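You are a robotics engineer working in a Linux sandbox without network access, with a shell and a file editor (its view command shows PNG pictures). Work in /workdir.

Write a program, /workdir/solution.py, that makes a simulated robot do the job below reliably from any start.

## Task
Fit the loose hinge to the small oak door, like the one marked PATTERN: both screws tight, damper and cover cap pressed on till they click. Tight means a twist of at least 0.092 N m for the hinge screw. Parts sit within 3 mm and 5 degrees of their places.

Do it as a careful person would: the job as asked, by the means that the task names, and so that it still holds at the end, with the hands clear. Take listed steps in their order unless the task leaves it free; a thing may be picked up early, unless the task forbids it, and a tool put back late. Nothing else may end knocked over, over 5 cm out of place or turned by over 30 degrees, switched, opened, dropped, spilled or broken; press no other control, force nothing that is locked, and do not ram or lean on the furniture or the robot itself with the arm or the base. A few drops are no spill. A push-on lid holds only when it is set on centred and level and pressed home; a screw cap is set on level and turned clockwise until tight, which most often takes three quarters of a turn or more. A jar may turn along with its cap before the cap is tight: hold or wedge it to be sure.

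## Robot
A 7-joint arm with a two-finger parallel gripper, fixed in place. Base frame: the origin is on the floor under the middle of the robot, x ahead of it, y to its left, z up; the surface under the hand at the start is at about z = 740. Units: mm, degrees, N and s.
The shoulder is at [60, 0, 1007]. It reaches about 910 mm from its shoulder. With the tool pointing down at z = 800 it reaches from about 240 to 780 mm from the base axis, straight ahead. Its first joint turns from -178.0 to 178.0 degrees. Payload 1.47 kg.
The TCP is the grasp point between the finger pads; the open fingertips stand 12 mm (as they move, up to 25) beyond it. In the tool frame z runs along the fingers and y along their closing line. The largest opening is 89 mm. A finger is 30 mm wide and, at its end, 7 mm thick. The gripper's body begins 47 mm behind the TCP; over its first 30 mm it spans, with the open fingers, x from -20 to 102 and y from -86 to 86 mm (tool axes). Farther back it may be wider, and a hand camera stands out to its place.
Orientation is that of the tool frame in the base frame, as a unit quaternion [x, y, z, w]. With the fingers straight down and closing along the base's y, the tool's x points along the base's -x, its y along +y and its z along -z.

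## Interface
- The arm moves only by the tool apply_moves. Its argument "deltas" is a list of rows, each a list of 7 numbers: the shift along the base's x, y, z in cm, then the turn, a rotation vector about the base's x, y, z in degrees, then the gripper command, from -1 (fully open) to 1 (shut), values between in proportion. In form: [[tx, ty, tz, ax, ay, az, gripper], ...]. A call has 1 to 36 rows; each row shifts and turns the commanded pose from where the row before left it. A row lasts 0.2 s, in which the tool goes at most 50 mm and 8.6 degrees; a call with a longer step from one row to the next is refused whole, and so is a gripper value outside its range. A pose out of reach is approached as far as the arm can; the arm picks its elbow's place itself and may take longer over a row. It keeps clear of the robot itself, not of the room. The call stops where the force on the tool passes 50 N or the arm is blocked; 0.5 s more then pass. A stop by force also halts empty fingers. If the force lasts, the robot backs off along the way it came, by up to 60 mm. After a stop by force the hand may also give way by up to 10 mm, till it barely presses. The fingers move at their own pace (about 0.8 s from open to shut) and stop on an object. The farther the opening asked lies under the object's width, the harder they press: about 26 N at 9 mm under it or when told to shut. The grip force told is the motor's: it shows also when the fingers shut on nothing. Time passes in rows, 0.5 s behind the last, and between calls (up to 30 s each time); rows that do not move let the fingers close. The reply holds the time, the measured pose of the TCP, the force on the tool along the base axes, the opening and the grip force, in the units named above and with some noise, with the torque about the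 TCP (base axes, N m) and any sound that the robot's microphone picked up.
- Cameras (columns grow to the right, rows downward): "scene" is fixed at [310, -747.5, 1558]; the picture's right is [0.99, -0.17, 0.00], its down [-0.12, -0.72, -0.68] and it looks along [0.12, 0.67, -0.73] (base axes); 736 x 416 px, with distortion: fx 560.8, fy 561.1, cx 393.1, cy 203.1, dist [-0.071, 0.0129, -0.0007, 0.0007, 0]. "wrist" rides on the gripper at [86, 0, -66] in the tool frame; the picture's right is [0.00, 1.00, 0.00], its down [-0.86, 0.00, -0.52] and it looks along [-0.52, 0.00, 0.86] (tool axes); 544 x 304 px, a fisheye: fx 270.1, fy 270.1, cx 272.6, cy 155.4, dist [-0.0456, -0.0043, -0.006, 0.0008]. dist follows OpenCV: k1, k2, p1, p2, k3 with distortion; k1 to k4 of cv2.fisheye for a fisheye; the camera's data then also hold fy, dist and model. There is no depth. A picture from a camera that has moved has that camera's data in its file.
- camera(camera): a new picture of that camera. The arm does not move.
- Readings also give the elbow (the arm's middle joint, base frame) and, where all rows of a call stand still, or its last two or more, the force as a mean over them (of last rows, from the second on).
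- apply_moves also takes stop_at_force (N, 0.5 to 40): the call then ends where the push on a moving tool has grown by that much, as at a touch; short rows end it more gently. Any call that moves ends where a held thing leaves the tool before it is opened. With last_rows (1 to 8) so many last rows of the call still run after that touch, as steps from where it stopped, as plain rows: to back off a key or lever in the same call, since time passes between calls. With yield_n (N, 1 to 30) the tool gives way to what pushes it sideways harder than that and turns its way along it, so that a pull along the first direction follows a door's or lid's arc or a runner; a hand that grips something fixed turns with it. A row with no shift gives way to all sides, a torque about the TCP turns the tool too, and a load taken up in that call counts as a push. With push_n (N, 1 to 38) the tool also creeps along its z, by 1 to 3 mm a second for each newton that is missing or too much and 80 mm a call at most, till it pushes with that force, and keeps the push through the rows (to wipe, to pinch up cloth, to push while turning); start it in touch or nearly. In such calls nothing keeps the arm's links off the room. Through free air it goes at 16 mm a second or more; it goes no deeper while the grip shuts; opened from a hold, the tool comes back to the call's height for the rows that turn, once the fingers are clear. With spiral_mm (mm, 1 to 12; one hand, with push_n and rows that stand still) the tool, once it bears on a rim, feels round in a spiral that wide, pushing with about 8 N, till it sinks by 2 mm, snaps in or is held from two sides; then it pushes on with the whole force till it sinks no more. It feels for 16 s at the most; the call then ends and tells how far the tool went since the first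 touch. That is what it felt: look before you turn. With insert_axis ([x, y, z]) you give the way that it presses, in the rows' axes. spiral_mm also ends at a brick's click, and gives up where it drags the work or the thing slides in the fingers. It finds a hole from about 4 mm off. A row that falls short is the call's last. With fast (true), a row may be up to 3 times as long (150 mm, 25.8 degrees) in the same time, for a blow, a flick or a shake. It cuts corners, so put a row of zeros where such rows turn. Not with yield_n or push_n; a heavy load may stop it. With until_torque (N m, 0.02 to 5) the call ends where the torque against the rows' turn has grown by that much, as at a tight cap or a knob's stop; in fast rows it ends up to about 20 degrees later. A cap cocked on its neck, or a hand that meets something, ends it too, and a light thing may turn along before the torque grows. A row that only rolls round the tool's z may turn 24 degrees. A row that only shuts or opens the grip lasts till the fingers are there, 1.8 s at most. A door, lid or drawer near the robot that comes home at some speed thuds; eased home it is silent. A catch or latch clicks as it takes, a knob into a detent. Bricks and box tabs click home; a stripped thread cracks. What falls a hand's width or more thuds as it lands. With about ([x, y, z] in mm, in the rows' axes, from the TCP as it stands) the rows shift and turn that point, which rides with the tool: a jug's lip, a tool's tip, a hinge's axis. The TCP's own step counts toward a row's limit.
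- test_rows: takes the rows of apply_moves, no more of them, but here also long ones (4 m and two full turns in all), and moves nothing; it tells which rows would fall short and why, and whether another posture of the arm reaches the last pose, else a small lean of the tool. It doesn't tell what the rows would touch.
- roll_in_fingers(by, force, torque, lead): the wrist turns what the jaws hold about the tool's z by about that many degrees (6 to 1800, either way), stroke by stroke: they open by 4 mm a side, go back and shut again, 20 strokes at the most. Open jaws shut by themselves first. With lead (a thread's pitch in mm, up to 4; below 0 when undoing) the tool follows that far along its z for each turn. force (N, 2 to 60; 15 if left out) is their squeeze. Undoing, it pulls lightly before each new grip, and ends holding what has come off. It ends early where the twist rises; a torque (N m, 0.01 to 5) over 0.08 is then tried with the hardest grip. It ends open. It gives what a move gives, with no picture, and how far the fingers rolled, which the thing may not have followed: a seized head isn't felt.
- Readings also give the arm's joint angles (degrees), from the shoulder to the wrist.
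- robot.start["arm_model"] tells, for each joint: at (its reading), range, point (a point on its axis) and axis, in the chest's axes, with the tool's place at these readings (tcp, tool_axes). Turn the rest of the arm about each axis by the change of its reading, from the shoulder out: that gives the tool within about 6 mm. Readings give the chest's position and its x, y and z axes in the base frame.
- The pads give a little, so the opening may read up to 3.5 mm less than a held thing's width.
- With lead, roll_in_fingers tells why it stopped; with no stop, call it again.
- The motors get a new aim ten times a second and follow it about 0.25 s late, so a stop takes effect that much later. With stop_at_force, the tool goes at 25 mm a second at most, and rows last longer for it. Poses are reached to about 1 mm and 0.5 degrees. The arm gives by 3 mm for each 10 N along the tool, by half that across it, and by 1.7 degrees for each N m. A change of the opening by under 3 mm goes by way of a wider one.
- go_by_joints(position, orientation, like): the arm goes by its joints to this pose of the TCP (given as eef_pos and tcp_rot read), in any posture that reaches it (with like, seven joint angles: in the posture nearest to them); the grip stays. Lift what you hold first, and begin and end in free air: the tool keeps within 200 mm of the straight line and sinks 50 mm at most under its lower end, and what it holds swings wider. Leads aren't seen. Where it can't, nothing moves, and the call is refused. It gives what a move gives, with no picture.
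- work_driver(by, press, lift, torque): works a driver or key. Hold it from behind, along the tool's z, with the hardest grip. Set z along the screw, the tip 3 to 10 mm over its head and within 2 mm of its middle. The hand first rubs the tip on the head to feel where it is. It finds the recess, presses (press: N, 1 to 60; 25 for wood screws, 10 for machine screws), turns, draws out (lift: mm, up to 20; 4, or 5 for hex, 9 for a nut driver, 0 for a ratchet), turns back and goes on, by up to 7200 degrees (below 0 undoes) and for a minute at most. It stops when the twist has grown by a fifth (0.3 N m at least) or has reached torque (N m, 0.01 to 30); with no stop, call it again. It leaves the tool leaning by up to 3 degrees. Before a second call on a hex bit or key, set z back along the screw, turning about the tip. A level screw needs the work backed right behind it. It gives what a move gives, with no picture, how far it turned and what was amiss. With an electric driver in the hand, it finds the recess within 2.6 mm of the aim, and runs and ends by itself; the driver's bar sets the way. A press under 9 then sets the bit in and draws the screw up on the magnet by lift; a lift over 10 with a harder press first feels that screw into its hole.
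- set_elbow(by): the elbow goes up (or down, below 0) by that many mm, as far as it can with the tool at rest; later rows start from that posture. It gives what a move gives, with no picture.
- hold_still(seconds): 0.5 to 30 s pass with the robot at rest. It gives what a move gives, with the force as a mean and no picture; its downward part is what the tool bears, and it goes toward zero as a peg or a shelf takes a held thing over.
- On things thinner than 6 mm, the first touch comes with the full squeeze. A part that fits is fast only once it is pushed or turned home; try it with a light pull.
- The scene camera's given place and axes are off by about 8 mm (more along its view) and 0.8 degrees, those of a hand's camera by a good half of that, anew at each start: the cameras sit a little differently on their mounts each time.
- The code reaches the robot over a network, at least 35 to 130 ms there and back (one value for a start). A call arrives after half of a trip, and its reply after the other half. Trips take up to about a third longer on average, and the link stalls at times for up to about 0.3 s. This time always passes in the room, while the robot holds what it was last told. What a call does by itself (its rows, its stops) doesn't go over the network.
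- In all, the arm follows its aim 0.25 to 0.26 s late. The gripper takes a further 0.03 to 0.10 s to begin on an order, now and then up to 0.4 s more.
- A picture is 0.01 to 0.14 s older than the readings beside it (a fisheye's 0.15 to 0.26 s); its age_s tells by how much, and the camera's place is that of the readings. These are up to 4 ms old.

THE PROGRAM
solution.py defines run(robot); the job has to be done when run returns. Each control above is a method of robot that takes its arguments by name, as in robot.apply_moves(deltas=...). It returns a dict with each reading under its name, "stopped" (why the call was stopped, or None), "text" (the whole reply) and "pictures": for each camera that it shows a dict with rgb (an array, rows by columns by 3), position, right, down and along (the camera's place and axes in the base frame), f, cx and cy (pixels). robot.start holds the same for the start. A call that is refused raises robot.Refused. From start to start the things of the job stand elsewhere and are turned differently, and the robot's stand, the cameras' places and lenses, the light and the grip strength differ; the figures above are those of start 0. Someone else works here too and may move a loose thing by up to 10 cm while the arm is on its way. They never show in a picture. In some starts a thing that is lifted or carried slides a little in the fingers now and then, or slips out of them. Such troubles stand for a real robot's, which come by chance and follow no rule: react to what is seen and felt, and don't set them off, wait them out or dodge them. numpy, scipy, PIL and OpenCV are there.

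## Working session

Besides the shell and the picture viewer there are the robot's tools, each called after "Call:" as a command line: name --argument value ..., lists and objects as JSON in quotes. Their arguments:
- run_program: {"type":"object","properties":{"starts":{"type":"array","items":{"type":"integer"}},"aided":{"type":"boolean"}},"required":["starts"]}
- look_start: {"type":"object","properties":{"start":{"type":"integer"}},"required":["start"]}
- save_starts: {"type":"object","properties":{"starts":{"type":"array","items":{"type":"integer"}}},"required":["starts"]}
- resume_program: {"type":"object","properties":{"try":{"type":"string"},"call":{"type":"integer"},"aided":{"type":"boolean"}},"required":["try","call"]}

Start 0 reads:
clock: 0.0
eef_pos: [382.2, -85.1, 1088.4]
tcp_rot: [0.0, 1.0, 0.0, 0.0]
wrist_force: [0.5, -0.5, 0.4]
torque: [0.01, -0.01, 0.0]
finger_gap: 88.8
grasp_force: 0.1
joint angles: [-35.7, -29.3, 15.5, 123.3, 7.5, 85.2, 157.2]
elbow: [-9.7, 67.7, 1284.1]
chest position: [-0.2, 0.0, 1007.0]
chest axes: [[1.0, 0.0, 0.0], [0.0, 1.0, 0.0], [0.0, 0.0, 1.0]]
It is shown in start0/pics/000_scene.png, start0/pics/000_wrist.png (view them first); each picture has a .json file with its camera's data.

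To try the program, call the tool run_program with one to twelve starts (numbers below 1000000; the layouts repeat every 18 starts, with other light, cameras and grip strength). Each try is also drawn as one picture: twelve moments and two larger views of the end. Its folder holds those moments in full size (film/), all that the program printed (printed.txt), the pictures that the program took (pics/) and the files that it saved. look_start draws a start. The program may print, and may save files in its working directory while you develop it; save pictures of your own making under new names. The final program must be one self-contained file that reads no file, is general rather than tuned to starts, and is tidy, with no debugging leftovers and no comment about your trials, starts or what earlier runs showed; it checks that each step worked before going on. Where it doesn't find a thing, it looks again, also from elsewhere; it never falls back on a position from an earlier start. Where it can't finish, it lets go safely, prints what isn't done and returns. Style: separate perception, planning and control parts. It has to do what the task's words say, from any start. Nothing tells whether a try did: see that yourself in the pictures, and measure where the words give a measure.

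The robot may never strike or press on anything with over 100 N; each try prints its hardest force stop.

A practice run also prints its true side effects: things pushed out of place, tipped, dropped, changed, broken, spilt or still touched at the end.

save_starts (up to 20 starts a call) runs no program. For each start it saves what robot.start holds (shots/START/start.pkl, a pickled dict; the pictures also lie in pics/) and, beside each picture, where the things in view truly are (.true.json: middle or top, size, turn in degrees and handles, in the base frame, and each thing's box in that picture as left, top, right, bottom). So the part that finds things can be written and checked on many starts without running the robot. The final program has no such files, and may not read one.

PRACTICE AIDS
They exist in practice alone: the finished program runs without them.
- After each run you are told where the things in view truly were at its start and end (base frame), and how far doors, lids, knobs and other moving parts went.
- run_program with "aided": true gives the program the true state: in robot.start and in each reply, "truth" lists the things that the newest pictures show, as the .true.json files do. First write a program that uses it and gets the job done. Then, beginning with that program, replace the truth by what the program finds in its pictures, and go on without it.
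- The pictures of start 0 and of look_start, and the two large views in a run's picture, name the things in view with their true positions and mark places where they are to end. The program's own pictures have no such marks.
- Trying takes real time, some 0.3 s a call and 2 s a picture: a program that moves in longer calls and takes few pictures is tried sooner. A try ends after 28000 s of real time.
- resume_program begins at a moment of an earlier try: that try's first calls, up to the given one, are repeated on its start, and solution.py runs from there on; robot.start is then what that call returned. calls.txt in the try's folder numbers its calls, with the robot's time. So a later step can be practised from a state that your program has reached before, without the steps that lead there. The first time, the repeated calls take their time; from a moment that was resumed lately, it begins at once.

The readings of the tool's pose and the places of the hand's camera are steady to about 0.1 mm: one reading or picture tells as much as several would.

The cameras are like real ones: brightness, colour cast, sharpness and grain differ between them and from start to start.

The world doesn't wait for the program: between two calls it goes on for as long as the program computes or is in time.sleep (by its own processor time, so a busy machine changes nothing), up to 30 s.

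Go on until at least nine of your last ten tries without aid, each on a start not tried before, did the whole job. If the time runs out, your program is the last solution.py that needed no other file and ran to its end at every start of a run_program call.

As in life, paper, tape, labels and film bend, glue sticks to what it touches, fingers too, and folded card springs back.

```bash
cd /workdir; ls -laR . | head -50; cat start0/pics/*.json; nproc; python3 -c "import cv2,sys;print(cv2.__version__,sys.version)"
```

```text
.:
total 16
drwxr-xr-x  4 agent agent 4096 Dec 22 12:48 .
drwxr-xr-x 22 root  root  4096 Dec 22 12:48 ..
drwxr-xr-x  2 agent agent 4096 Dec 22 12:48 pics
drwxr-xr-x  3 agent agent 4096 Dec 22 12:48 start0

./pics:
total 8
drwxr-xr-x 2 agent agent 4096 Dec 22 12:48 .
drwxr-xr-x 4 agent agent 4096 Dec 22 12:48 ..

./start0:
total 12
drwxr-xr-x 3 agent agent 4096 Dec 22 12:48 .
drwxr-xr-x 4 agent agent 4096 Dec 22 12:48 ..
drwxr-xr-x 2 agent agent 4096 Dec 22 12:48 pics

./start0/pics:
total 572
drwxr-xr-x 2 agent agent   4096 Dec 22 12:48 .
drwxr-xr-x 3 agent agent   4096 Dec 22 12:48 ..
-rw-r--r-- 1 agent agent    275 Jan  1  1970 000_scene.json
-rw-r--r-- 1 agent agent 362629 Jan  1  1970 000_scene.png
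-rw-r--r-- 1 agent agent    271 Jan  1  1970 000_wrist.json
-rw-r--r-- 1 agent agent 201200 Jan  1  1970 000_wrist.png
{"position": [310.0, -747.5, 1558.0], "right": [0.9854, -0.1703, 0.0], "down": [-0.1248, -0.7219, -0.6806], "along": [0.1159, 0.6707, -0.7326], "f": 560.8, "cx": 393.1, "cy": 203.1, "fy": 561.1, "dist": [-0.071, 0.0129, -0.0007, 0.0007, 0], "model": "radial", "age_s": 0.099}{"position": [295.3, -86.2, 1154.4], "right": [0.0005, 1.0, -0.0013], "down": [0.8565, 0.0003, 0.5162], "along": [0.5162, -0.0014, -0.8565], "f": 270.1, "cx": 272.6, "cy": 155.4, "fy": 270.1, "dist": [-0.0456, -0.0043, -0.006, 0.0008], "model": "fisheye", "age_s": 0.206}2
4.12.0 3.13.15 (main, Aug  5 2026, 12:25:43) [GCC 15.3.0]
```

View /workdir/start0/pics/000_scene.png

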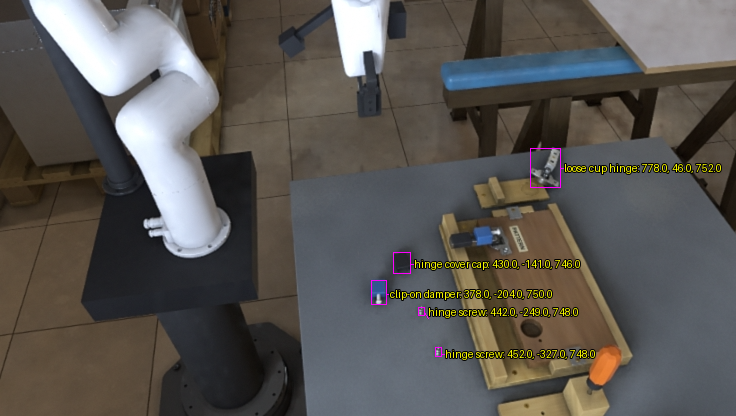

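View /workdir/start0/pics/000_wrist.png

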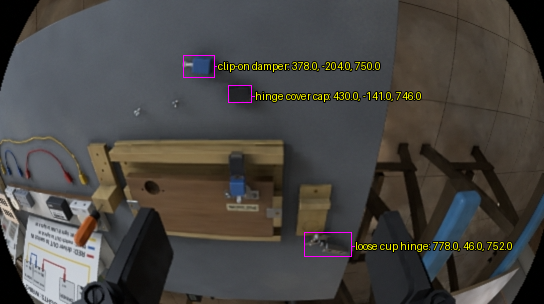

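Call:
save_starts --starts '[0,1,2,3,4,5,6,7,8,9,10,11,12,13,14,15,16,17]'

```text
shots/0: start.pkl, pics/000_scene.true.json, pics/000_wrist.true.json
shots/1: start.pkl, pics/000_scene.true.json, pics/000_wrist.true.json
shots/2: start.pkl, pics/000_scene.true.json, pics/000_wrist.true.json
shots/3: start.pkl, pics/000_scene.true.json, pics/000_wrist.true.json
shots/4: start.pkl, pics/000_scene.true.json, pics/000_wrist.true.json
shots/5: start.pkl, pics/000_scene.true.json, pics/000_wrist.true.json
shots/6: start.pkl, pics/000_scene.true.json, pics/000_wrist.true.json
shots/7: start.pkl, pics/000_scene.true.json, pics/000_wrist.true.json
shots/8: start.pkl, pics/000_scene.true.json, pics/000_wrist.true.json
shots/9: start.pkl, pics/000_scene.true.json, pics/000_wrist.true.json
shots/10: start.pkl, pics/000_scene.true.json, pics/000_wrist.true.json
shots/11: start.pkl, pics/000_scene.true.json, pics/000_wrist.true.json
shots/12: start.pkl, pics/000_scene.true.json, pics/000_wrist.true.json
shots/13: start.pkl, pics/000_scene.true.json, pics/000_wrist.true.json
shots/14: start.pkl, pics/000_scene.true.json, pics/000_wrist.true.json
shots/15: start.pkl, pics/000_scene.true.json, pics/000_wrist.true.json
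shots/16: start.pkl, pics/000_scene.true.json, pics/000_wrist.true.json
shots/17: start.pkl, pics/000_scene.true.json, pics/000_wrist.true.json
```

```bash
cd /workdir; ls -R shots | head -30; cat shots/0/pics/*.true.json; python3 -c "
import pickle
d=pickle.load(open('shots/0/start.pkl','rb'))
for k,v in d.items():
    if k!='pictures': print(k,v)
    else:
        for c,p in v.items(): print(c,{a:(b if a!='rgb' else b.shape) for a,b in p.items()})
"
```

```text
shots:
0
1
10
11
12
13
14
15
16
17
2
3
4
5
6
7
8
9

shots/0:
pics
start.pkl

shots/0/pics:
000_scene.json
000_scene.png
000_scene.true.json
000_wrist.json
000_wrist.png
{"time_s": 0.0, "things": [{"name": "loose cup hinge", "centre": [778.0, 46.0, 752.0], "size": [64.0, 107.0, 33.0], "yaw": 144.0, "tilt": 20, "foot_top_z": [716.0, 788.0], "box": [530, 148, 560, 187]}, {"name": "hinge screw", "centre": [442.0, -249.0, 748.0], "size": [9.0, 9.0, 17.0], "yaw": -101.0, "tilt": 0, "foot_top_z": [740.0, 757.0], "box": [418, 307, 424, 315]}, {"name": "hinge screw", "centre": [452.0, -327.0, 748.0], "size": [9.0, 9.0, 17.0], "yaw": 121.0, "tilt": 0, "foot_top_z": [740.0, 757.0], "box": [435, 347, 441, 356]}, {"name": "clip-on damper", "centre": [378.0, -204.0, 750.0], "size": [24.0, 44.0, 21.0], "yaw": 170.0, "tilt": 0, "foot_top_z": [740.0, 761.0], "box": [371, 280, 386, 304]}, {"name": "hinge cover cap", "centre": [430.0, -141.0, 746.0], "size": [24.0, 34.0, 13.0], "yaw": 5.0, "tilt": 0, "foot_top_z": [740.0, 753.0], "box": [393, 252, 410, 273]}]}{"time_s": 0.0, "things": [{"name": "loose cup hinge", "centre": [778.0, 46.0, 752.0], "size": [64.0, 107.0, 33.0], "yaw": 144.0, "tilt": 20, "foot_top_z": [716.0, 788.0], "box": [304, 232, 351, 256]}, {"name": "hinge screw", "centre": [442.0, -249.0, 748.0], "size": [9.0,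 9.0, 17.0], "yaw": -101.0, "tilt": 0, "foot_top_z": [740.0, 757.0]}, {"name": "hinge screw", "centre": [452.0, -327.0, 748.0], "size": [9.0, 9.0, 17.0], "yaw": 121.0, "tilt": 0, "foot_top_z": [740.0, 757.0]}, {"name": "clip-on damper", "centre": [378.0, -204.0, 750.0], "size": [24.0, 44.0, 21.0], "yaw": 170.0, "tilt": 0, "foot_top_z": [740.0, 761.0], "box": [183, 55, 214, 77]}, {"name": "hinge cover cap", "centre": [430.0, -141.0, 746.0], "size": [24.0, 34.0, 13.0], "yaw": 5.0, "tilt": 0, "foot_top_z": [740.0, 753.0], "box": [228, 85, 251, 102]}]}stopped None
text clock: 0.0
eef_pos: [382.2, -85.1, 1088.4]
tcp_rot: [0.0, 1.0, 0.0, 0.0]
wrist_force: [0.5, -0.5, 0.4]
torque: [0.01, -0.01, 0.0]
finger_gap: 88.8
grasp_force: 0.1
joint angles: [-35.7, -29.3, 15.5, 123.3, 7.5, 85.2, 157.2]
elbow: [-9.7, 67.7, 1284.1]
chest position: [-0.2, 0.0, 1007.0]
chest axes: [[1.0, 0.0, 0.0], [0.0, 1.0, 0.0], [0.0, 0.0, 1.0]]
clock 0.0
eef_pos [382.2, -85.1, 1088.4]
tcp_rot [0.0, 1.0, 0.0, 0.0]
wrist_force [0.5, -0.5, 0.4]
torque [0.01, -0.01, 0.0]
finger_gap 88.8
grasp_force 0.1
joint angles [-35.7, -29.3, 15.5, 123.3, 7.5, 85.2, 157.2]
elbow [-9.7, 67.7, 1284.1]
chest position [-0.2, 0.0, 1007.0]
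chest axes [[1.0, 0.0, 0.0], [0.0, 1.0, 0.0], [0.0, 0.0, 1.0]]
scene {'position': array([ 310. , -747.5, 1558. ]), 'right': array([ 0.9854, -0.1703,  0.    ]), 'down': array([-0.1248, -0.7219, -0.6806]), 'along': array([ 0.1159,  0.6707, -0.7326]), 'f': 560.8, 'cx': 393.1, 'cy': 203.1, 'fy': 561.1, 'dist': array([-0.071 ,  0.0129, -0.0007,  0.0007,  0.    ]), 'model': 'radial', 'age_s': 0.099, 'rgb': (416, 736, 3)}
wrist {'position': array([ 295.3,  -86.2, 1154.4]), 'right': array([ 5.0e-04,  1.0e+00, -1.3e-03]), 'down': array([8.565e-01, 3.000e-04, 5.162e-01]), 'along': array([ 0.5162, -0.0014, -0.8565]), 'f': 270.1, 'cx': 272.6, 'cy': 155.4, 'fy': 270.1, 'dist': array([-0.0456, -0.0043, -0.006 ,  0.0008]), 'model': 'fisheye', 'age_s': 0.206, 'rgb': (304, 544, 3)}
arm_model {'at': [-35.71, -29.31, 15.5, 123.27, 7.54, 85.19, 157.25], 'range': [[-175.0, 175.0], [-116.0, 118.0], [-175.0, 175.0], [-3.0, 181.0], [-175.0, 175.0], [-95.0, 178.0], [-175.0, 175.0]], 'point': [[60.0, 0.0, 0.0], [60.0, 0.0, 0.0], [-56.5, 83.7, 255.5], [-12.5, 69.4, 280.3], [312.2, -55.7, 328.1], [312.2, -55.7, 328.1], [382.3, -85.1, 231.1]], 'axis': [[0.0, 0.0, 1.0], [0.5837, 0.812, 0.0], [-0.3975, 0.2857, 0.872], [0.3732, 0.9185, -0.1309], [0.919, -0.3853, -0.0839], [0.3867, 0.9222, 0.0], [-0.0001, 0.0, -1.0]], 'slides': [False, False, False, False, False, False, False], 'tcp': [382.2, -85.1, 81.3], 'tool_axes': [[-1.0, -0.0001, 0.0001], [-0.0001, 1.0, 0.0], [-0.0001, 0.0, -1.0]]}
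```

```bash
cd /workdir; python3 -c "
import pickle,json,numpy as np,cv2
S=[];W=[]
for i in range(18):
    d=pickle.load(open(f'shots/{i}/start.pkl','rb'))
    S.append(d['pictures']['scene']['rgb']);W.append(d['pictures']['wrist']['rgb'])
    print(i,d['eef_pos'],d['tcp_rot'],d['chest position'],d['pictures']['scene']['position'],d['pictures']['scene']['rgb'].shape,d['pictures']['wrist']['rgb'].shape,d['pictures']['wrist']['f'],d['joint angles'])
    seen=set()
    for c in ('scene','wrist'):
        for t in json.load(open(f'shots/{i}/pics/000_{c}.true.json'))['things']:
            k=(t['name'],tuple(t['centre']))
            if k in seen: continue
            seen.add(k)
            print('    ',c[0],t['name'],t['centre'],t['size'],t['yaw'],t['tilt'],t['foot_top_z'])
for k in range(3):
    im=np.vstack([np.hstack(S[6*k+2*j:6*k+2*j+2]) for j in range(3)])
    cv2.imwrite(f'pics/scene{k}.png',im[...,::-1])
for k in range(2):
    im=np.vstack([np.hstack(W[9*k+3*j:9*k+3*j+3]) for j in range(3)])
    cv2.imwrite(f'pics/wrist{k}.png',im[...,::-1])
"
```

```text
0 [382.2, -85.1, 1088.4] [0.0, 1.0, 0.0, 0.0] [-0.2, 0.0, 1007.0] [ 310.  -747.5 1558. ] (416, 736, 3) (304, 544, 3) 270.1 [-35.7, -29.3, 15.5, 123.3, 7.5, 85.2, 157.2]
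     s loose cup hinge [778.0, 46.0, 752.0] [64.0, 107.0, 33.0] 144.0 20 [716.0, 788.0]
     s hinge screw [442.0, -249.0, 748.0] [9.0, 9.0, 17.0] -101.0 0 [740.0, 757.0]
     s hinge screw [452.0, -327.0, 748.0] [9.0, 9.0, 17.0] 121.0 0 [740.0, 757.0]
     s clip-on damper [378.0, -204.0, 750.0] [24.0, 44.0, 21.0] 170.0 0 [740.0, 761.0]
     s hinge cover cap [430.0, -141.0, 746.0] [24.0, 34.0, 13.0] 5.0 0 [740.0, 753.0]
1 [449.7, -108.3, 1092.4] [0.0, 1.0, 0.0, 0.0] [0.0, 0.1, 1007.0] [ 774.8  200.7 1725.4] (416, 736, 3) (304, 544, 3) 270.1 [-42.3, -15.6, 22.7, 111.1, 6.0, 83.3, 159.0]
     s loose cup hinge [502.0, 500.0, 762.0] [64.0, 107.0, 33.0] -85.0 3 [742.0, 781.0]
     s hinge screw [614.0, 143.0, 748.0] [9.0, 9.0, 17.0] -26.0 0 [740.0, 757.0]
     s hinge screw [696.0, 10.0, 748.0] [9.0, 9.0, 17.0] -110.0 0 [740.0, 757.0]
     s clip-on damper [523.0, 163.0, 750.0] [24.0, 44.0, 21.0] 126.0 0 [740.0, 761.0]
     s hinge cover cap [413.0, 383.0, 746.0] [24.0, 34.0, 13.0] -48.0 0 [740.0, 753.0]
2 [484.7, -79.1, 1009.6] [0.0, 1.0, 0.0, 0.0] [0.1, -0.1, 1007.2] [ 660.9  -98.8 1749.5] (416, 736, 3) (304, 544, 3) 270.1 [89.6, -61.6, -65.7, 114.4, -54.0, 97.6, -147.2]
     s loose cup hinge [690.0, 367.0, 762.0] [64.0, 107.0, 33.0] -65.0 2 [743.0, 781.0]
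     s hinge screw [442.0, 134.0, 748.0] [9.0, 9.0, 17.0] -41.0 0 [740.0, 757.0]
     s hinge screw [716.0, -67.0, 743.0] [9.0, 9.0, 17.0] -15.0 79 [736.0, 751.0]
     s clip-on damper [480.0, 366.0, 750.0] [24.0, 44.0, 21.0] -15.0 0 [740.0, 761.0]
     s hinge cover cap [556.0, 391.0, 746.0] [24.0, 34.0, 13.0] -169.0 0 [740.0, 753.0]
     s orange cross screwdriver [639.0, -105.0, 833.0] [29.0, 29.0, 174.0] 0.0 1 [746.0, 920.0]
     s yellow plug [696.0, -71.0, 746.0] [13.0, 13.0, 46.0] 155.0 90 [740.0, 753.0]
     s red plug [613.0, -250.0, 746.0] [13.0, 13.0, 46.0] -135.0 90 [740.0, 753.0]Traceback (most recent call last):
  File "<string>", line 14, in <module>
    print('    ',c[0],t['name'],t['centre'],t['size'],t['yaw'],t['tilt'],t['foot_top_z'])
                                            ~^^^^^^^^
KeyError: 'size'
```

```bash
cd /workdir; cat > ov.py <<'E'
import pickle,json,numpy as np,cv2
S=[];W=[]
for i in range(18):
    d=pickle.load(open(f'shots/{i}/start.pkl','rb'))
    S.append(d['pictures']['scene']['rgb']);W.append(d['pictures']['wrist']['rgb'])
    print(i,d['eef_pos'],d['tcp_rot'],d['chest position'],d['pictures']['scene']['position'],d['pictures']['wrist']['f'],d['joint angles'])
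    seen=set()
    for c in ('scene','wrist'):
        for t in json.load(open(f'shots/{i}/pics/000_{c}.true.json'))['things']:
            k=(t['name'],str(t.get('centre')))
            if k in seen: continue
            seen.add(k)
            t.pop('box',0)
            print('    ',c[0],*t.values())
for k in range(3):
    im=np.vstack([np.hstack(S[6*k+2*j:6*k+2*j+2]) for j in range(3)])
    cv2.imwrite(f'pics/scene{k}.png',im[...,::-1])
for k in range(2):
    im=np.vstack([np.hstack(W[9*k+3*j:9*k+3*j+3]) for j in range(3)])
    cv2.imwrite(f'pics/wrist{k}.png',im[...,::-1])
E
python3 ov.py
```

```text
0 [382.2, -85.1, 1088.4] [0.0, 1.0, 0.0, 0.0] [-0.2, 0.0, 1007.0] [ 310.  -747.5 1558. ] 270.1 [-35.7, -29.3, 15.5, 123.3, 7.5, 85.2, 157.2]
     s loose cup hinge [778.0, 46.0, 752.0] [64.0, 107.0, 33.0] 144.0 20 [716.0, 788.0]
     s hinge screw [442.0, -249.0, 748.0] [9.0, 9.0, 17.0] -101.0 0 [740.0, 757.0]
     s hinge screw [452.0, -327.0, 748.0] [9.0, 9.0, 17.0] 121.0 0 [740.0, 757.0]
     s clip-on damper [378.0, -204.0, 750.0] [24.0, 44.0, 21.0] 170.0 0 [740.0, 761.0]
     s hinge cover cap [430.0, -141.0, 746.0] [24.0, 34.0, 13.0] 5.0 0 [740.0, 753.0]
1 [449.7, -108.3, 1092.4] [0.0, 1.0, 0.0, 0.0] [0.0, 0.1, 1007.0] [ 774.8  200.7 1725.4] 270.1 [-42.3, -15.6, 22.7, 111.1, 6.0, 83.3, 159.0]
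     s loose cup hinge [502.0, 500.0, 762.0] [64.0, 107.0, 33.0] -85.0 3 [742.0, 781.0]
     s hinge screw [614.0, 143.0, 748.0] [9.0, 9.0, 17.0] -26.0 0 [740.0, 757.0]
     s hinge screw [696.0, 10.0, 748.0] [9.0, 9.0, 17.0] -110.0 0 [740.0, 757.0]
     s clip-on damper [523.0, 163.0, 750.0] [24.0, 44.0, 21.0] 126.0 0 [740.0, 761.0]
     s hinge cover cap [413.0, 383.0, 746.0] [24.0, 34.0, 13.0] -48.0 0 [740.0, 753.0]
2 [484.7, -79.1, 1009.6] [0.0, 1.0, 0.0, 0.0] [0.1, -0.1, 1007.2] [ 660.9  -98.8 1749.5] 270.1 [89.6, -61.6, -65.7, 114.4, -54.0, 97.6, -147.2]
     s loose cup hinge [690.0, 367.0, 762.0] [64.0, 107.0, 33.0] -65.0 2 [743.0, 781.0]
     s hinge screw [442.0, 134.0, 748.0] [9.0, 9.0, 17.0] -41.0 0 [740.0, 757.0]
     s hinge screw [716.0, -67.0, 743.0] [9.0, 9.0, 17.0] -15.0 79 [736.0, 751.0]
     s clip-on damper [480.0, 366.0, 750.0] [24.0, 44.0, 21.0] -15.0 0 [740.0, 761.0]
     s hinge cover cap [556.0, 391.0, 746.0] [24.0, 34.0, 13.0] -169.0 0 [740.0, 753.0]
     s orange cross screwdriver [639.0, -105.0, 833.0] [29.0, 29.0, 174.0] 0.0 1 [746.0, 920.0]
     s yellow plug [696.0, -71.0, 746.0] [13.0, 13.0, 46.0] 155.0 90 [740.0, 753.0]
     s red plug [613.0, -250.0, 746.0] [13.0, 13.0, 46.0] -135.0 90 [740.0, 753.0]
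     s red link lead [555.0, -362.0, 743.0] [[593.0, -258.0, 746.0], [564.0, -274.0, 742.0], [562.0, -442.0, 742.0], [597.0, -465.0, 746.0]] 746.0
3 [395.5, 67.9, 1042.0] [0.0, 1.0, 0.0, 0.0] [-0.0, -0.0, 1007.0] [1113.3  507.3 1365.2] 270.1 [82.8, -49.5, -48.7, 127.4, -34.8, 90.2, -133.8]
     s loose cup hinge [435.0, 267.0, 751.0] [64.0, 107.0, 33.0] -104.0 14 [722.0, 780.0]
     s hinge screw [642.0, 261.0, 748.0] [9.0, 9.0, 17.0] -17.0 0 [740.0, 757.0]
     s hinge screw [723.0, 194.0, 748.0] [9.0, 9.0, 17.0] -67.0 0 [740.0, 757.0]
     s clip-on damper [266.0, 617.0, 750.0] [24.0, 44.0, 21.0] -149.0 0 [740.0, 761.0]
     s hinge cover cap [566.0, 266.0, 746.0] [24.0, 34.0, 13.0] 137.0 0 [740.0, 753.0]
4 [148.7, -431.9, 1024.2] [0.0, 1.0, 0.0, 0.0] [-0.1, 0.1, 1007.0] [ 652.3 -488.8 1684.9] 270.1 [-77.1, -7.2, -1.2, 115.4, -0.2, 71.8, 101.7]
     s loose cup hinge [569.0, -128.0, 754.0] [64.0, 107.0, 33.0] -9.0 5 [733.0, 776.0]
     s hinge screw [480.0, -367.0, 748.0] [9.0, 9.0, 17.0] 34.0 0 [740.0, 757.0]
     s hinge screw [455.0, -589.0, 748.0] [9.0, 9.0, 17.0] -38.0 0 [740.0, 757.0]
     s clip-on damper [471.0, -433.0, 750.0] [24.0, 44.0, 21.0] 8.0 0 [740.0, 761.0]
     s hinge cover cap [473.0, -306.0, 746.0] [24.0, 34.0, 13.0] -176.0 0 [740.0, 753.0]
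5 [385.6, 65.4, 1051.2] [0.0, 1.0, 0.0, 0.0] [-0.1, 0.1, 1007.0] [ 730.1  372.8 1696.1] 270.1 [82.3, -51.1, -46.6, 127.4, -34.4, 92.5, -133.0]
     s loose cup hinge [382.0, 490.0, 754.0] [64.0, 107.0, 33.0] 46.0 5 [733.0, 776.0]
     s hinge screw [693.0, 41.0, 748.0] [9.0, 9.0, 17.0] 160.0 0 [740.0, 757.0]
     s hinge screw [696.0, 85.0, 748.0] [9.0, 9.0, 17.0] -101.0 0 [740.0, 757.0]
     s clip-on damper [531.0, 180.0, 750.0] [24.0, 44.0, 21.0] 17.0 0 [740.0, 761.0]
     s hinge cover cap [428.0, 266.0, 746.0] [24.0, 34.0, 13.0] -159.0 0 [740.0, 753.0]
     s orange cross screwdriver [738.0, 236.0, 833.0] [29.0, 29.0, 174.0] 45.0 1 [746.0, 920.0]
6 [361.2, 1.7, 1105.2] [0.0, 1.0, 0.0, 0.0] [0.1, 0.1, 1006.9] [ 526.6 -436.8 1416.7] 270.1 [76.4, -56.8, -40.2, 121.4, -34.0, 105.0, -138.4]
     s loose cup hinge [364.0, 334.0, 751.0] [64.0, 107.0, 33.0] -46.0 14 [722.0, 780.0]
     s hinge screw [406.0, 136.0, 748.0] [9.0, 9.0, 17.0] 110.0 0 [740.0, 757.0]
     s hinge screw [610.0, 38.0, 748.0] [9.0, 9.0, 17.0] -116.0 0 [740.0, 757.0]
     s clip-on damper [475.0, 643.0, 750.0] [24.0, 44.0, 21.0] -69.0 0 [740.0, 761.0]
     s hinge cover cap [311.0, 441.0, 746.0] [24.0, 34.0, 13.0] 155.0 0 [740.0, 753.0]
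     s orange cross screwdriver [589.0, 145.0, 833.0] [29.0, 29.0, 174.0] 0.0 1 [746.0, 920.0]
     s red link lead [505.0, -112.0, 743.0] [[543.0, -8.0, 746.0], [514.0, -24.0, 742.0], [512.0, -192.0, 742.0], [547.0, -215.0, 746.0]] 746.0
     s red plug [563.0, 0.0, 746.0] [13.0, 13.0, 46.0] -135.0 90 [740.0, 753.0]
     s yellow plug [562.0, 59.0, 746.0] [13.0, 13.0, 46.0] -176.0 90 [740.0, 753.0]
7 [431.2, 140.4, 1051.8] [0.0, 1.0, 0.0, 0.0] [0.1, 0.0, 1007.0] [ 736.3 -199.1 1752.5] 270.1 [88.4, -31.1, -53.2, 118.2, -24.7, 82.4, -137.0]
     s loose cup hinge [761.0, 188.0, 751.0] [64.0, 107.0, 33.0] 45.0 14 [722.0, 780.0]
     s hinge screw [431.0, -199.0, 748.0] [9.0, 9.0, 17.0] 139.0 0 [740.0, 757.0]
     s clip-on damper [449.0, -65.0, 750.0] [24.0, 44.0, 21.0] -143.0 0 [740.0, 761.0]
     s hinge cover cap [524.0, 159.0, 746.0] [24.0, 34.0, 13.0] -131.0 0 [740.0, 753.0]
8 [404.4, 155.1, 1019.6] [0.0, 1.0, 0.0, 0.0] [0.1, 0.0, 1006.9] [ 347.7  548.6 1755.6] 270.1 [72.0, -26.5, -40.0, 127.2, -17.3, 74.4, -140.1]
     s loose cup hinge [48.0, 646.0, 761.0] [64.0, 107.0, 33.0] 170.0 4 [741.0, 781.0]
     s hinge screw [281.0, 437.0, 748.0] [9.0, 9.0, 17.0] 180.0 0 [740.0, 757.0]
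     s hinge screw [581.0, 426.0, 748.0] [9.0, 9.0, 17.0] -157.0 0 [740.0, 757.0]
     s clip-on damper [210.0, 484.0, 750.0] [24.0, 44.0, 21.0] 27.0 0 [740.0, 761.0]
     s hinge cover cap [110.0, 496.0, 746.0] [24.0, 34.0, 13.0] 173.0 0 [740.0, 753.0]
9 [424.1, -275.1, 1038.6] [-0.001, 1.0, 0.0, 0.0] [0.1, 0.0, 1007.0] [ -70.2 -600.6 1386.2] 270.1 [-39.6, -4.4, 2.4, 110.1, 0.2, 74.4, 142.7]
     s loose cup hinge [469.0, -124.0, 751.0] [64.0, 107.0, 33.0] -23.0 14 [722.0, 780.0]
     s hinge screw [492.0, -454.0, 748.0] [9.0, 9.0, 17.0] -72.0 0 [740.0, 757.0]
     s hinge screw [440.0, -196.0, 748.0] [9.0, 9.0, 17.0] 167.0 0 [740.0, 757.0]
     s clip-on damper [456.0, 48.0, 750.0] [24.0, 44.0, 21.0] 107.0 0 [740.0, 761.0]
     s hinge cover cap [552.0, 89.0, 746.0] [24.0, 34.0, 13.0] 24.0 0 [740.0, 753.0]
     s orange cross screwdriver [639.0, -405.0, 833.0] [29.0, 29.0, 174.0] 0.0 1 [746.0, 920.0]
     s yellow plug [612.0, -491.0, 746.0] [13.0, 13.0, 46.0] -176.0 90 [740.0, 753.0]
     s red plug [613.0, -550.0, 746.0] [13.0, 13.0, 46.0] -135.0 90 [740.0, 753.0]
10 [309.6, -358.2, 1026.8] [0.0, 1.0, 0.0, 0.0] [0.2, 0.2, 1007.1] [ 904.3 -660.6 1216. ] 270.1 [-53.8, -8.1, -1.2, 115.9, -0.2, 72.2, 125.0]
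     s loose cup hinge [352.0, -51.0, 751.0] [64.0, 107.0, 33.0] -33.0 14 [722.0, 780.0]
     s hinge screw [395.0, -155.0, 748.0] [9.0, 9.0, 17.0] -116.0 0 [740.0, 757.0]
     s hinge screw [637.0, -317.0, 748.0] [9.0, 9.0, 17.0] -38.0 0 [740.0, 757.0]
     s clip-on damper [417.0, 163.0, 750.0] [24.0, 44.0, 21.0] -32.0 0 [740.0, 761.0]
     s hinge cover cap [486.0, 184.0, 746.0] [24.0, 34.0, 13.0] -177.0 0 [740.0, 753.0]
     s orange cross screwdriver [589.0, -305.0, 833.0] [29.0, 29.0, 174.0] 0.0 1 [746.0, 920.0]
     s yellow plug [562.0, -391.0, 746.0] [13.0, 13.0, 46.0] -176.0 90 [740.0, 753.0]
     s red plug [563.0, -450.0, 746.0] [13.0, 13.0, 46.0] -135.0 90 [740.0, 753.0]
     s red link lead [505.0, -562.0, 743.0] [[543.0, -458.0, 746.0], [514.0, -474.0, 742.0], [512.0, -642.0, 742.0], [547.0, -665.0, 746.0]] 746.0
11 [267.0, -297.5, 1012.1] [0.0, 1.0, 0.0, 0.0] [0.1, 0.0, 1007.1] [ 861.1 -639.3 1478.4] 270.1 [-55.4, -22.3, 0.2, 131.5, 0.1, 70.9, 124.8]
     s loose cup hinge [641.0, 53.0, 762.0] [64.0, 107.0, 33.0] 30.0 2 [743.0, 780.0]
     s hinge screw [561.0, -466.0, 748.0] [9.0, 9.0, 17.0] 83.0 0 [740.0, 757.0]
     s hinge screw [451.0, -465.0, 748.0] [9.0, 9.0, 17.0] 40.0 0 [740.0, 757.0]
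     s clip-on damper [394.0, -200.0, 750.0] [24.0, 44.0, 21.0] 167.0 0 [740.0, 761.0]
     s hinge cover cap [401.0, -108.0, 746.0] [24.0, 34.0, 13.0] -116.0 0 [740.0, 753.0]
     s orange cross screwdriver [639.0, -405.0, 833.0] [29.0, 29.0, 174.0] 0.0 1 [746.0, 920.0]
12 [441.3, -138.9, 1041.8] [0.0, 1.0, 0.0, 0.0] [0.1, 0.0, 1007.0] [1033.3 -353.7 1458. ] 270.1 [-45.1, -15.5, 22.1, 119.4, 6.0, 75.1, 154.7]
     s loose cup hinge [623.0, 222.0, 753.0] [64.0, 107.0, 33.0] 28.0 10 [727.0, 778.0]
     s hinge screw [397.0, -189.0, 748.0] [9.0, 9.0, 17.0] 120.0 0 [740.0, 757.0]
     s hinge screw [622.0, -306.0, 748.0] [9.0, 9.0, 17.0] -173.0 0 [740.0, 757.0]
     s clip-on damper [432.0, 8.0, 750.0] [24.0, 44.0, 21.0] 148.0 0 [740.0, 761.0]
     s hinge cover cap [756.0, 160.0, 746.0] [24.0, 34.0, 13.0] 14.0 0 [740.0, 753.0]
     s orange cross screwdriver [589.0, -255.0, 833.0] [29.0, 29.0, 174.0] 0.0 1 [746.0, 920.0]
     s yellow plug [562.0, -341.0, 746.0] [13.0, 13.0, 46.0] -176.0 90 [740.0, 753.0]
     s red plug [563.0, -400.0, 746.0] [13.0, 13.0, 46.0] -135.0 90 [740.0, 753.0]
13 [425.4, -258.7, 1101.1] [-0.002, 1.0, 0.0, 0.0] [-0.1, -0.0, 1006.9] [ 538.8 -264.4 1736.9] 270.1 [-38.1, -5.7, 2.6, 101.2, 0.2, 84.5, 144.4]
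     s loose cup hinge [631.0, 17.0, 755.0] [64.0, 107.0, 33.0] -38.0 36 [713.0, 797.0]
     s hinge screw [454.0, -476.0, 748.0] [9.0, 9.0, 17.0] -156.0 0 [740.0, 757.0]
     s clip-on damper [529.0, -11.0, 750.0] [24.0, 44.0, 21.0] 73.0 0 [740.0, 761.0]
     s hinge cover cap [417.0, -149.0, 746.0] [24.0, 34.0, 13.0] -116.0 0 [740.0, 753.0]
     s orange cross screwdriver [639.0, -455.0, 833.0] [29.0, 29.0, 174.0] 0.0 1 [746.0, 920.0]
14 [205.5, -438.1, 1042.2] [-0.001, 1.0, 0.0, 0.0] [-0.1, -0.0, 1006.9] [ 334.9 -654.5 1759.9] 270.1 [-70.6, -3.4, -1.0, 108.4, -0.1, 75.0, 108.3]
     s loose cup hinge [546.0, -471.0, 755.0] [64.0, 107.0, 33.0] 169.0 18 [722.0, 788.0]
     s hinge screw [159.0, -527.0, 748.0] [9.0, 9.0, 17.0] -144.0 0 [740.0, 757.0]
     s hinge screw [18.0, -559.0, 748.0] [9.0, 9.0, 17.0] 167.0 0 [740.0, 757.0]
     s clip-on damper [270.0, -419.0, 750.0] [24.0, 44.0, 21.0] 9.0 0 [740.0, 761.0]
     s hinge cover cap [200.0, -356.0, 746.0] [24.0, 34.0, 13.0] -88.0 0 [740.0, 753.0]
     s orange cross screwdriver [166.0, -738.0, 833.0] [29.0, 29.0, 174.0] -45.0 1 [746.0, 920.0]
15 [411.1, 256.4, 1055.8] [0.0, 1.0, 0.0, 0.0] [0.2, -0.1, 1007.1] [ 291.6 -769.  1362. ] 270.1 [36.6, -8.7, -0.4, 111.8, -0.1, 76.9, -143.8]
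     s loose cup hinge [703.0, 130.0, 751.0] [64.0, 107.0, 33.0] -116.0 14 [722.0, 780.0]
     s hinge screw [603.0, -425.0, 748.0] [9.0, 9.0, 17.0] 60.0 0 [740.0, 757.0]
     s hinge screw [465.0, -314.0, 748.0] [9.0, 9.0, 17.0] -111.0 0 [740.0, 757.0]
     s clip-on damper [441.0, -60.0, 750.0] [24.0, 44.0, 21.0] 106.0 0 [740.0, 761.0]
     s hinge cover cap [660.0, 6.0, 746.0] [24.0, 34.0, 13.0] 137.0 0 [740.0, 753.0]
16 [452.8, -94.7, 1020.1] [0.0, 1.0, 0.0, 0.001] [-0.2, 0.1, 1007.0] [1071.  -308.2 1454.1] 270.1 [-41.5, -15.9, 24.9, 123.0, 7.0, 71.6, 160.4]
     s loose cup hinge [404.0, 147.0, 751.0] [64.0, 107.0, 33.0] -64.0 14 [722.0, 780.0]
     s hinge screw [416.0, -209.0, 748.0] [9.0, 9.0, 17.0] 72.0 0 [740.0, 757.0]
     s hinge screw [746.0, -62.0, 748.0] [9.0, 9.0, 17.0] -86.0 0 [740.0, 757.0]
     s clip-on damper [517.0, 302.0, 750.0] [24.0, 44.0, 21.0] 180.0 0 [740.0, 761.0]
     s hinge cover cap [698.0, 357.0, 746.0] [24.0, 34.0, 13.0] -85.0 0 [740.0, 753.0]
     s orange cross screwdriver [589.0, -155.0, 833.0] [29.0, 29.0, 174.0] 0.0 1 [746.0, 920.0]
     s yellow plug [562.0, -241.0, 746.0] [13.0, 13.0, 46.0] -176.0 90 [740.0, 753.0]
     s red plug [563.0, -300.0, 746.0] [13.0, 13.0, 46.0] -135.0 90 [740.0, 753.0]
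     s red link lead [505.0, -412.0, 743.0] [[543.0, -308.0, 746.0], [514.0, -324.0, 742.0], [512.0, -492.0, 742.0], [547.0, -515.0, 746.0]] 746.0
17 [378.7, 99.8, 1072.2] [0.0, 1.0, 0.0, 0.0] [0.1, 0.0, 1007.1] [ 897.4 -442.2 1662.3] 270.1 [68.6, -37.8, -36.3, 125.2, -21.3, 87.0, -140.4]
     s loose cup hinge [794.0, 131.0, 751.0] [64.0, 107.0, 33.0] 122.0 14 [722.0, 780.0]
     s hinge screw [435.0, -378.0, 748.0] [9.0, 9.0, 17.0] -118.0 0 [740.0, 757.0]
     s hinge screw [462.0, -380.0, 748.0] [9.0, 9.0, 17.0] 162.0 0 [740.0, 757.0]
     s clip-on damper [465.0, 101.0, 750.0] [24.0, 44.0, 21.0] -150.0 0 [740.0, 761.0]
     s hinge cover cap [509.0, 207.0, 746.0] [24.0, 34.0, 13.0] -30.0 0 [740.0, 753.0]
```

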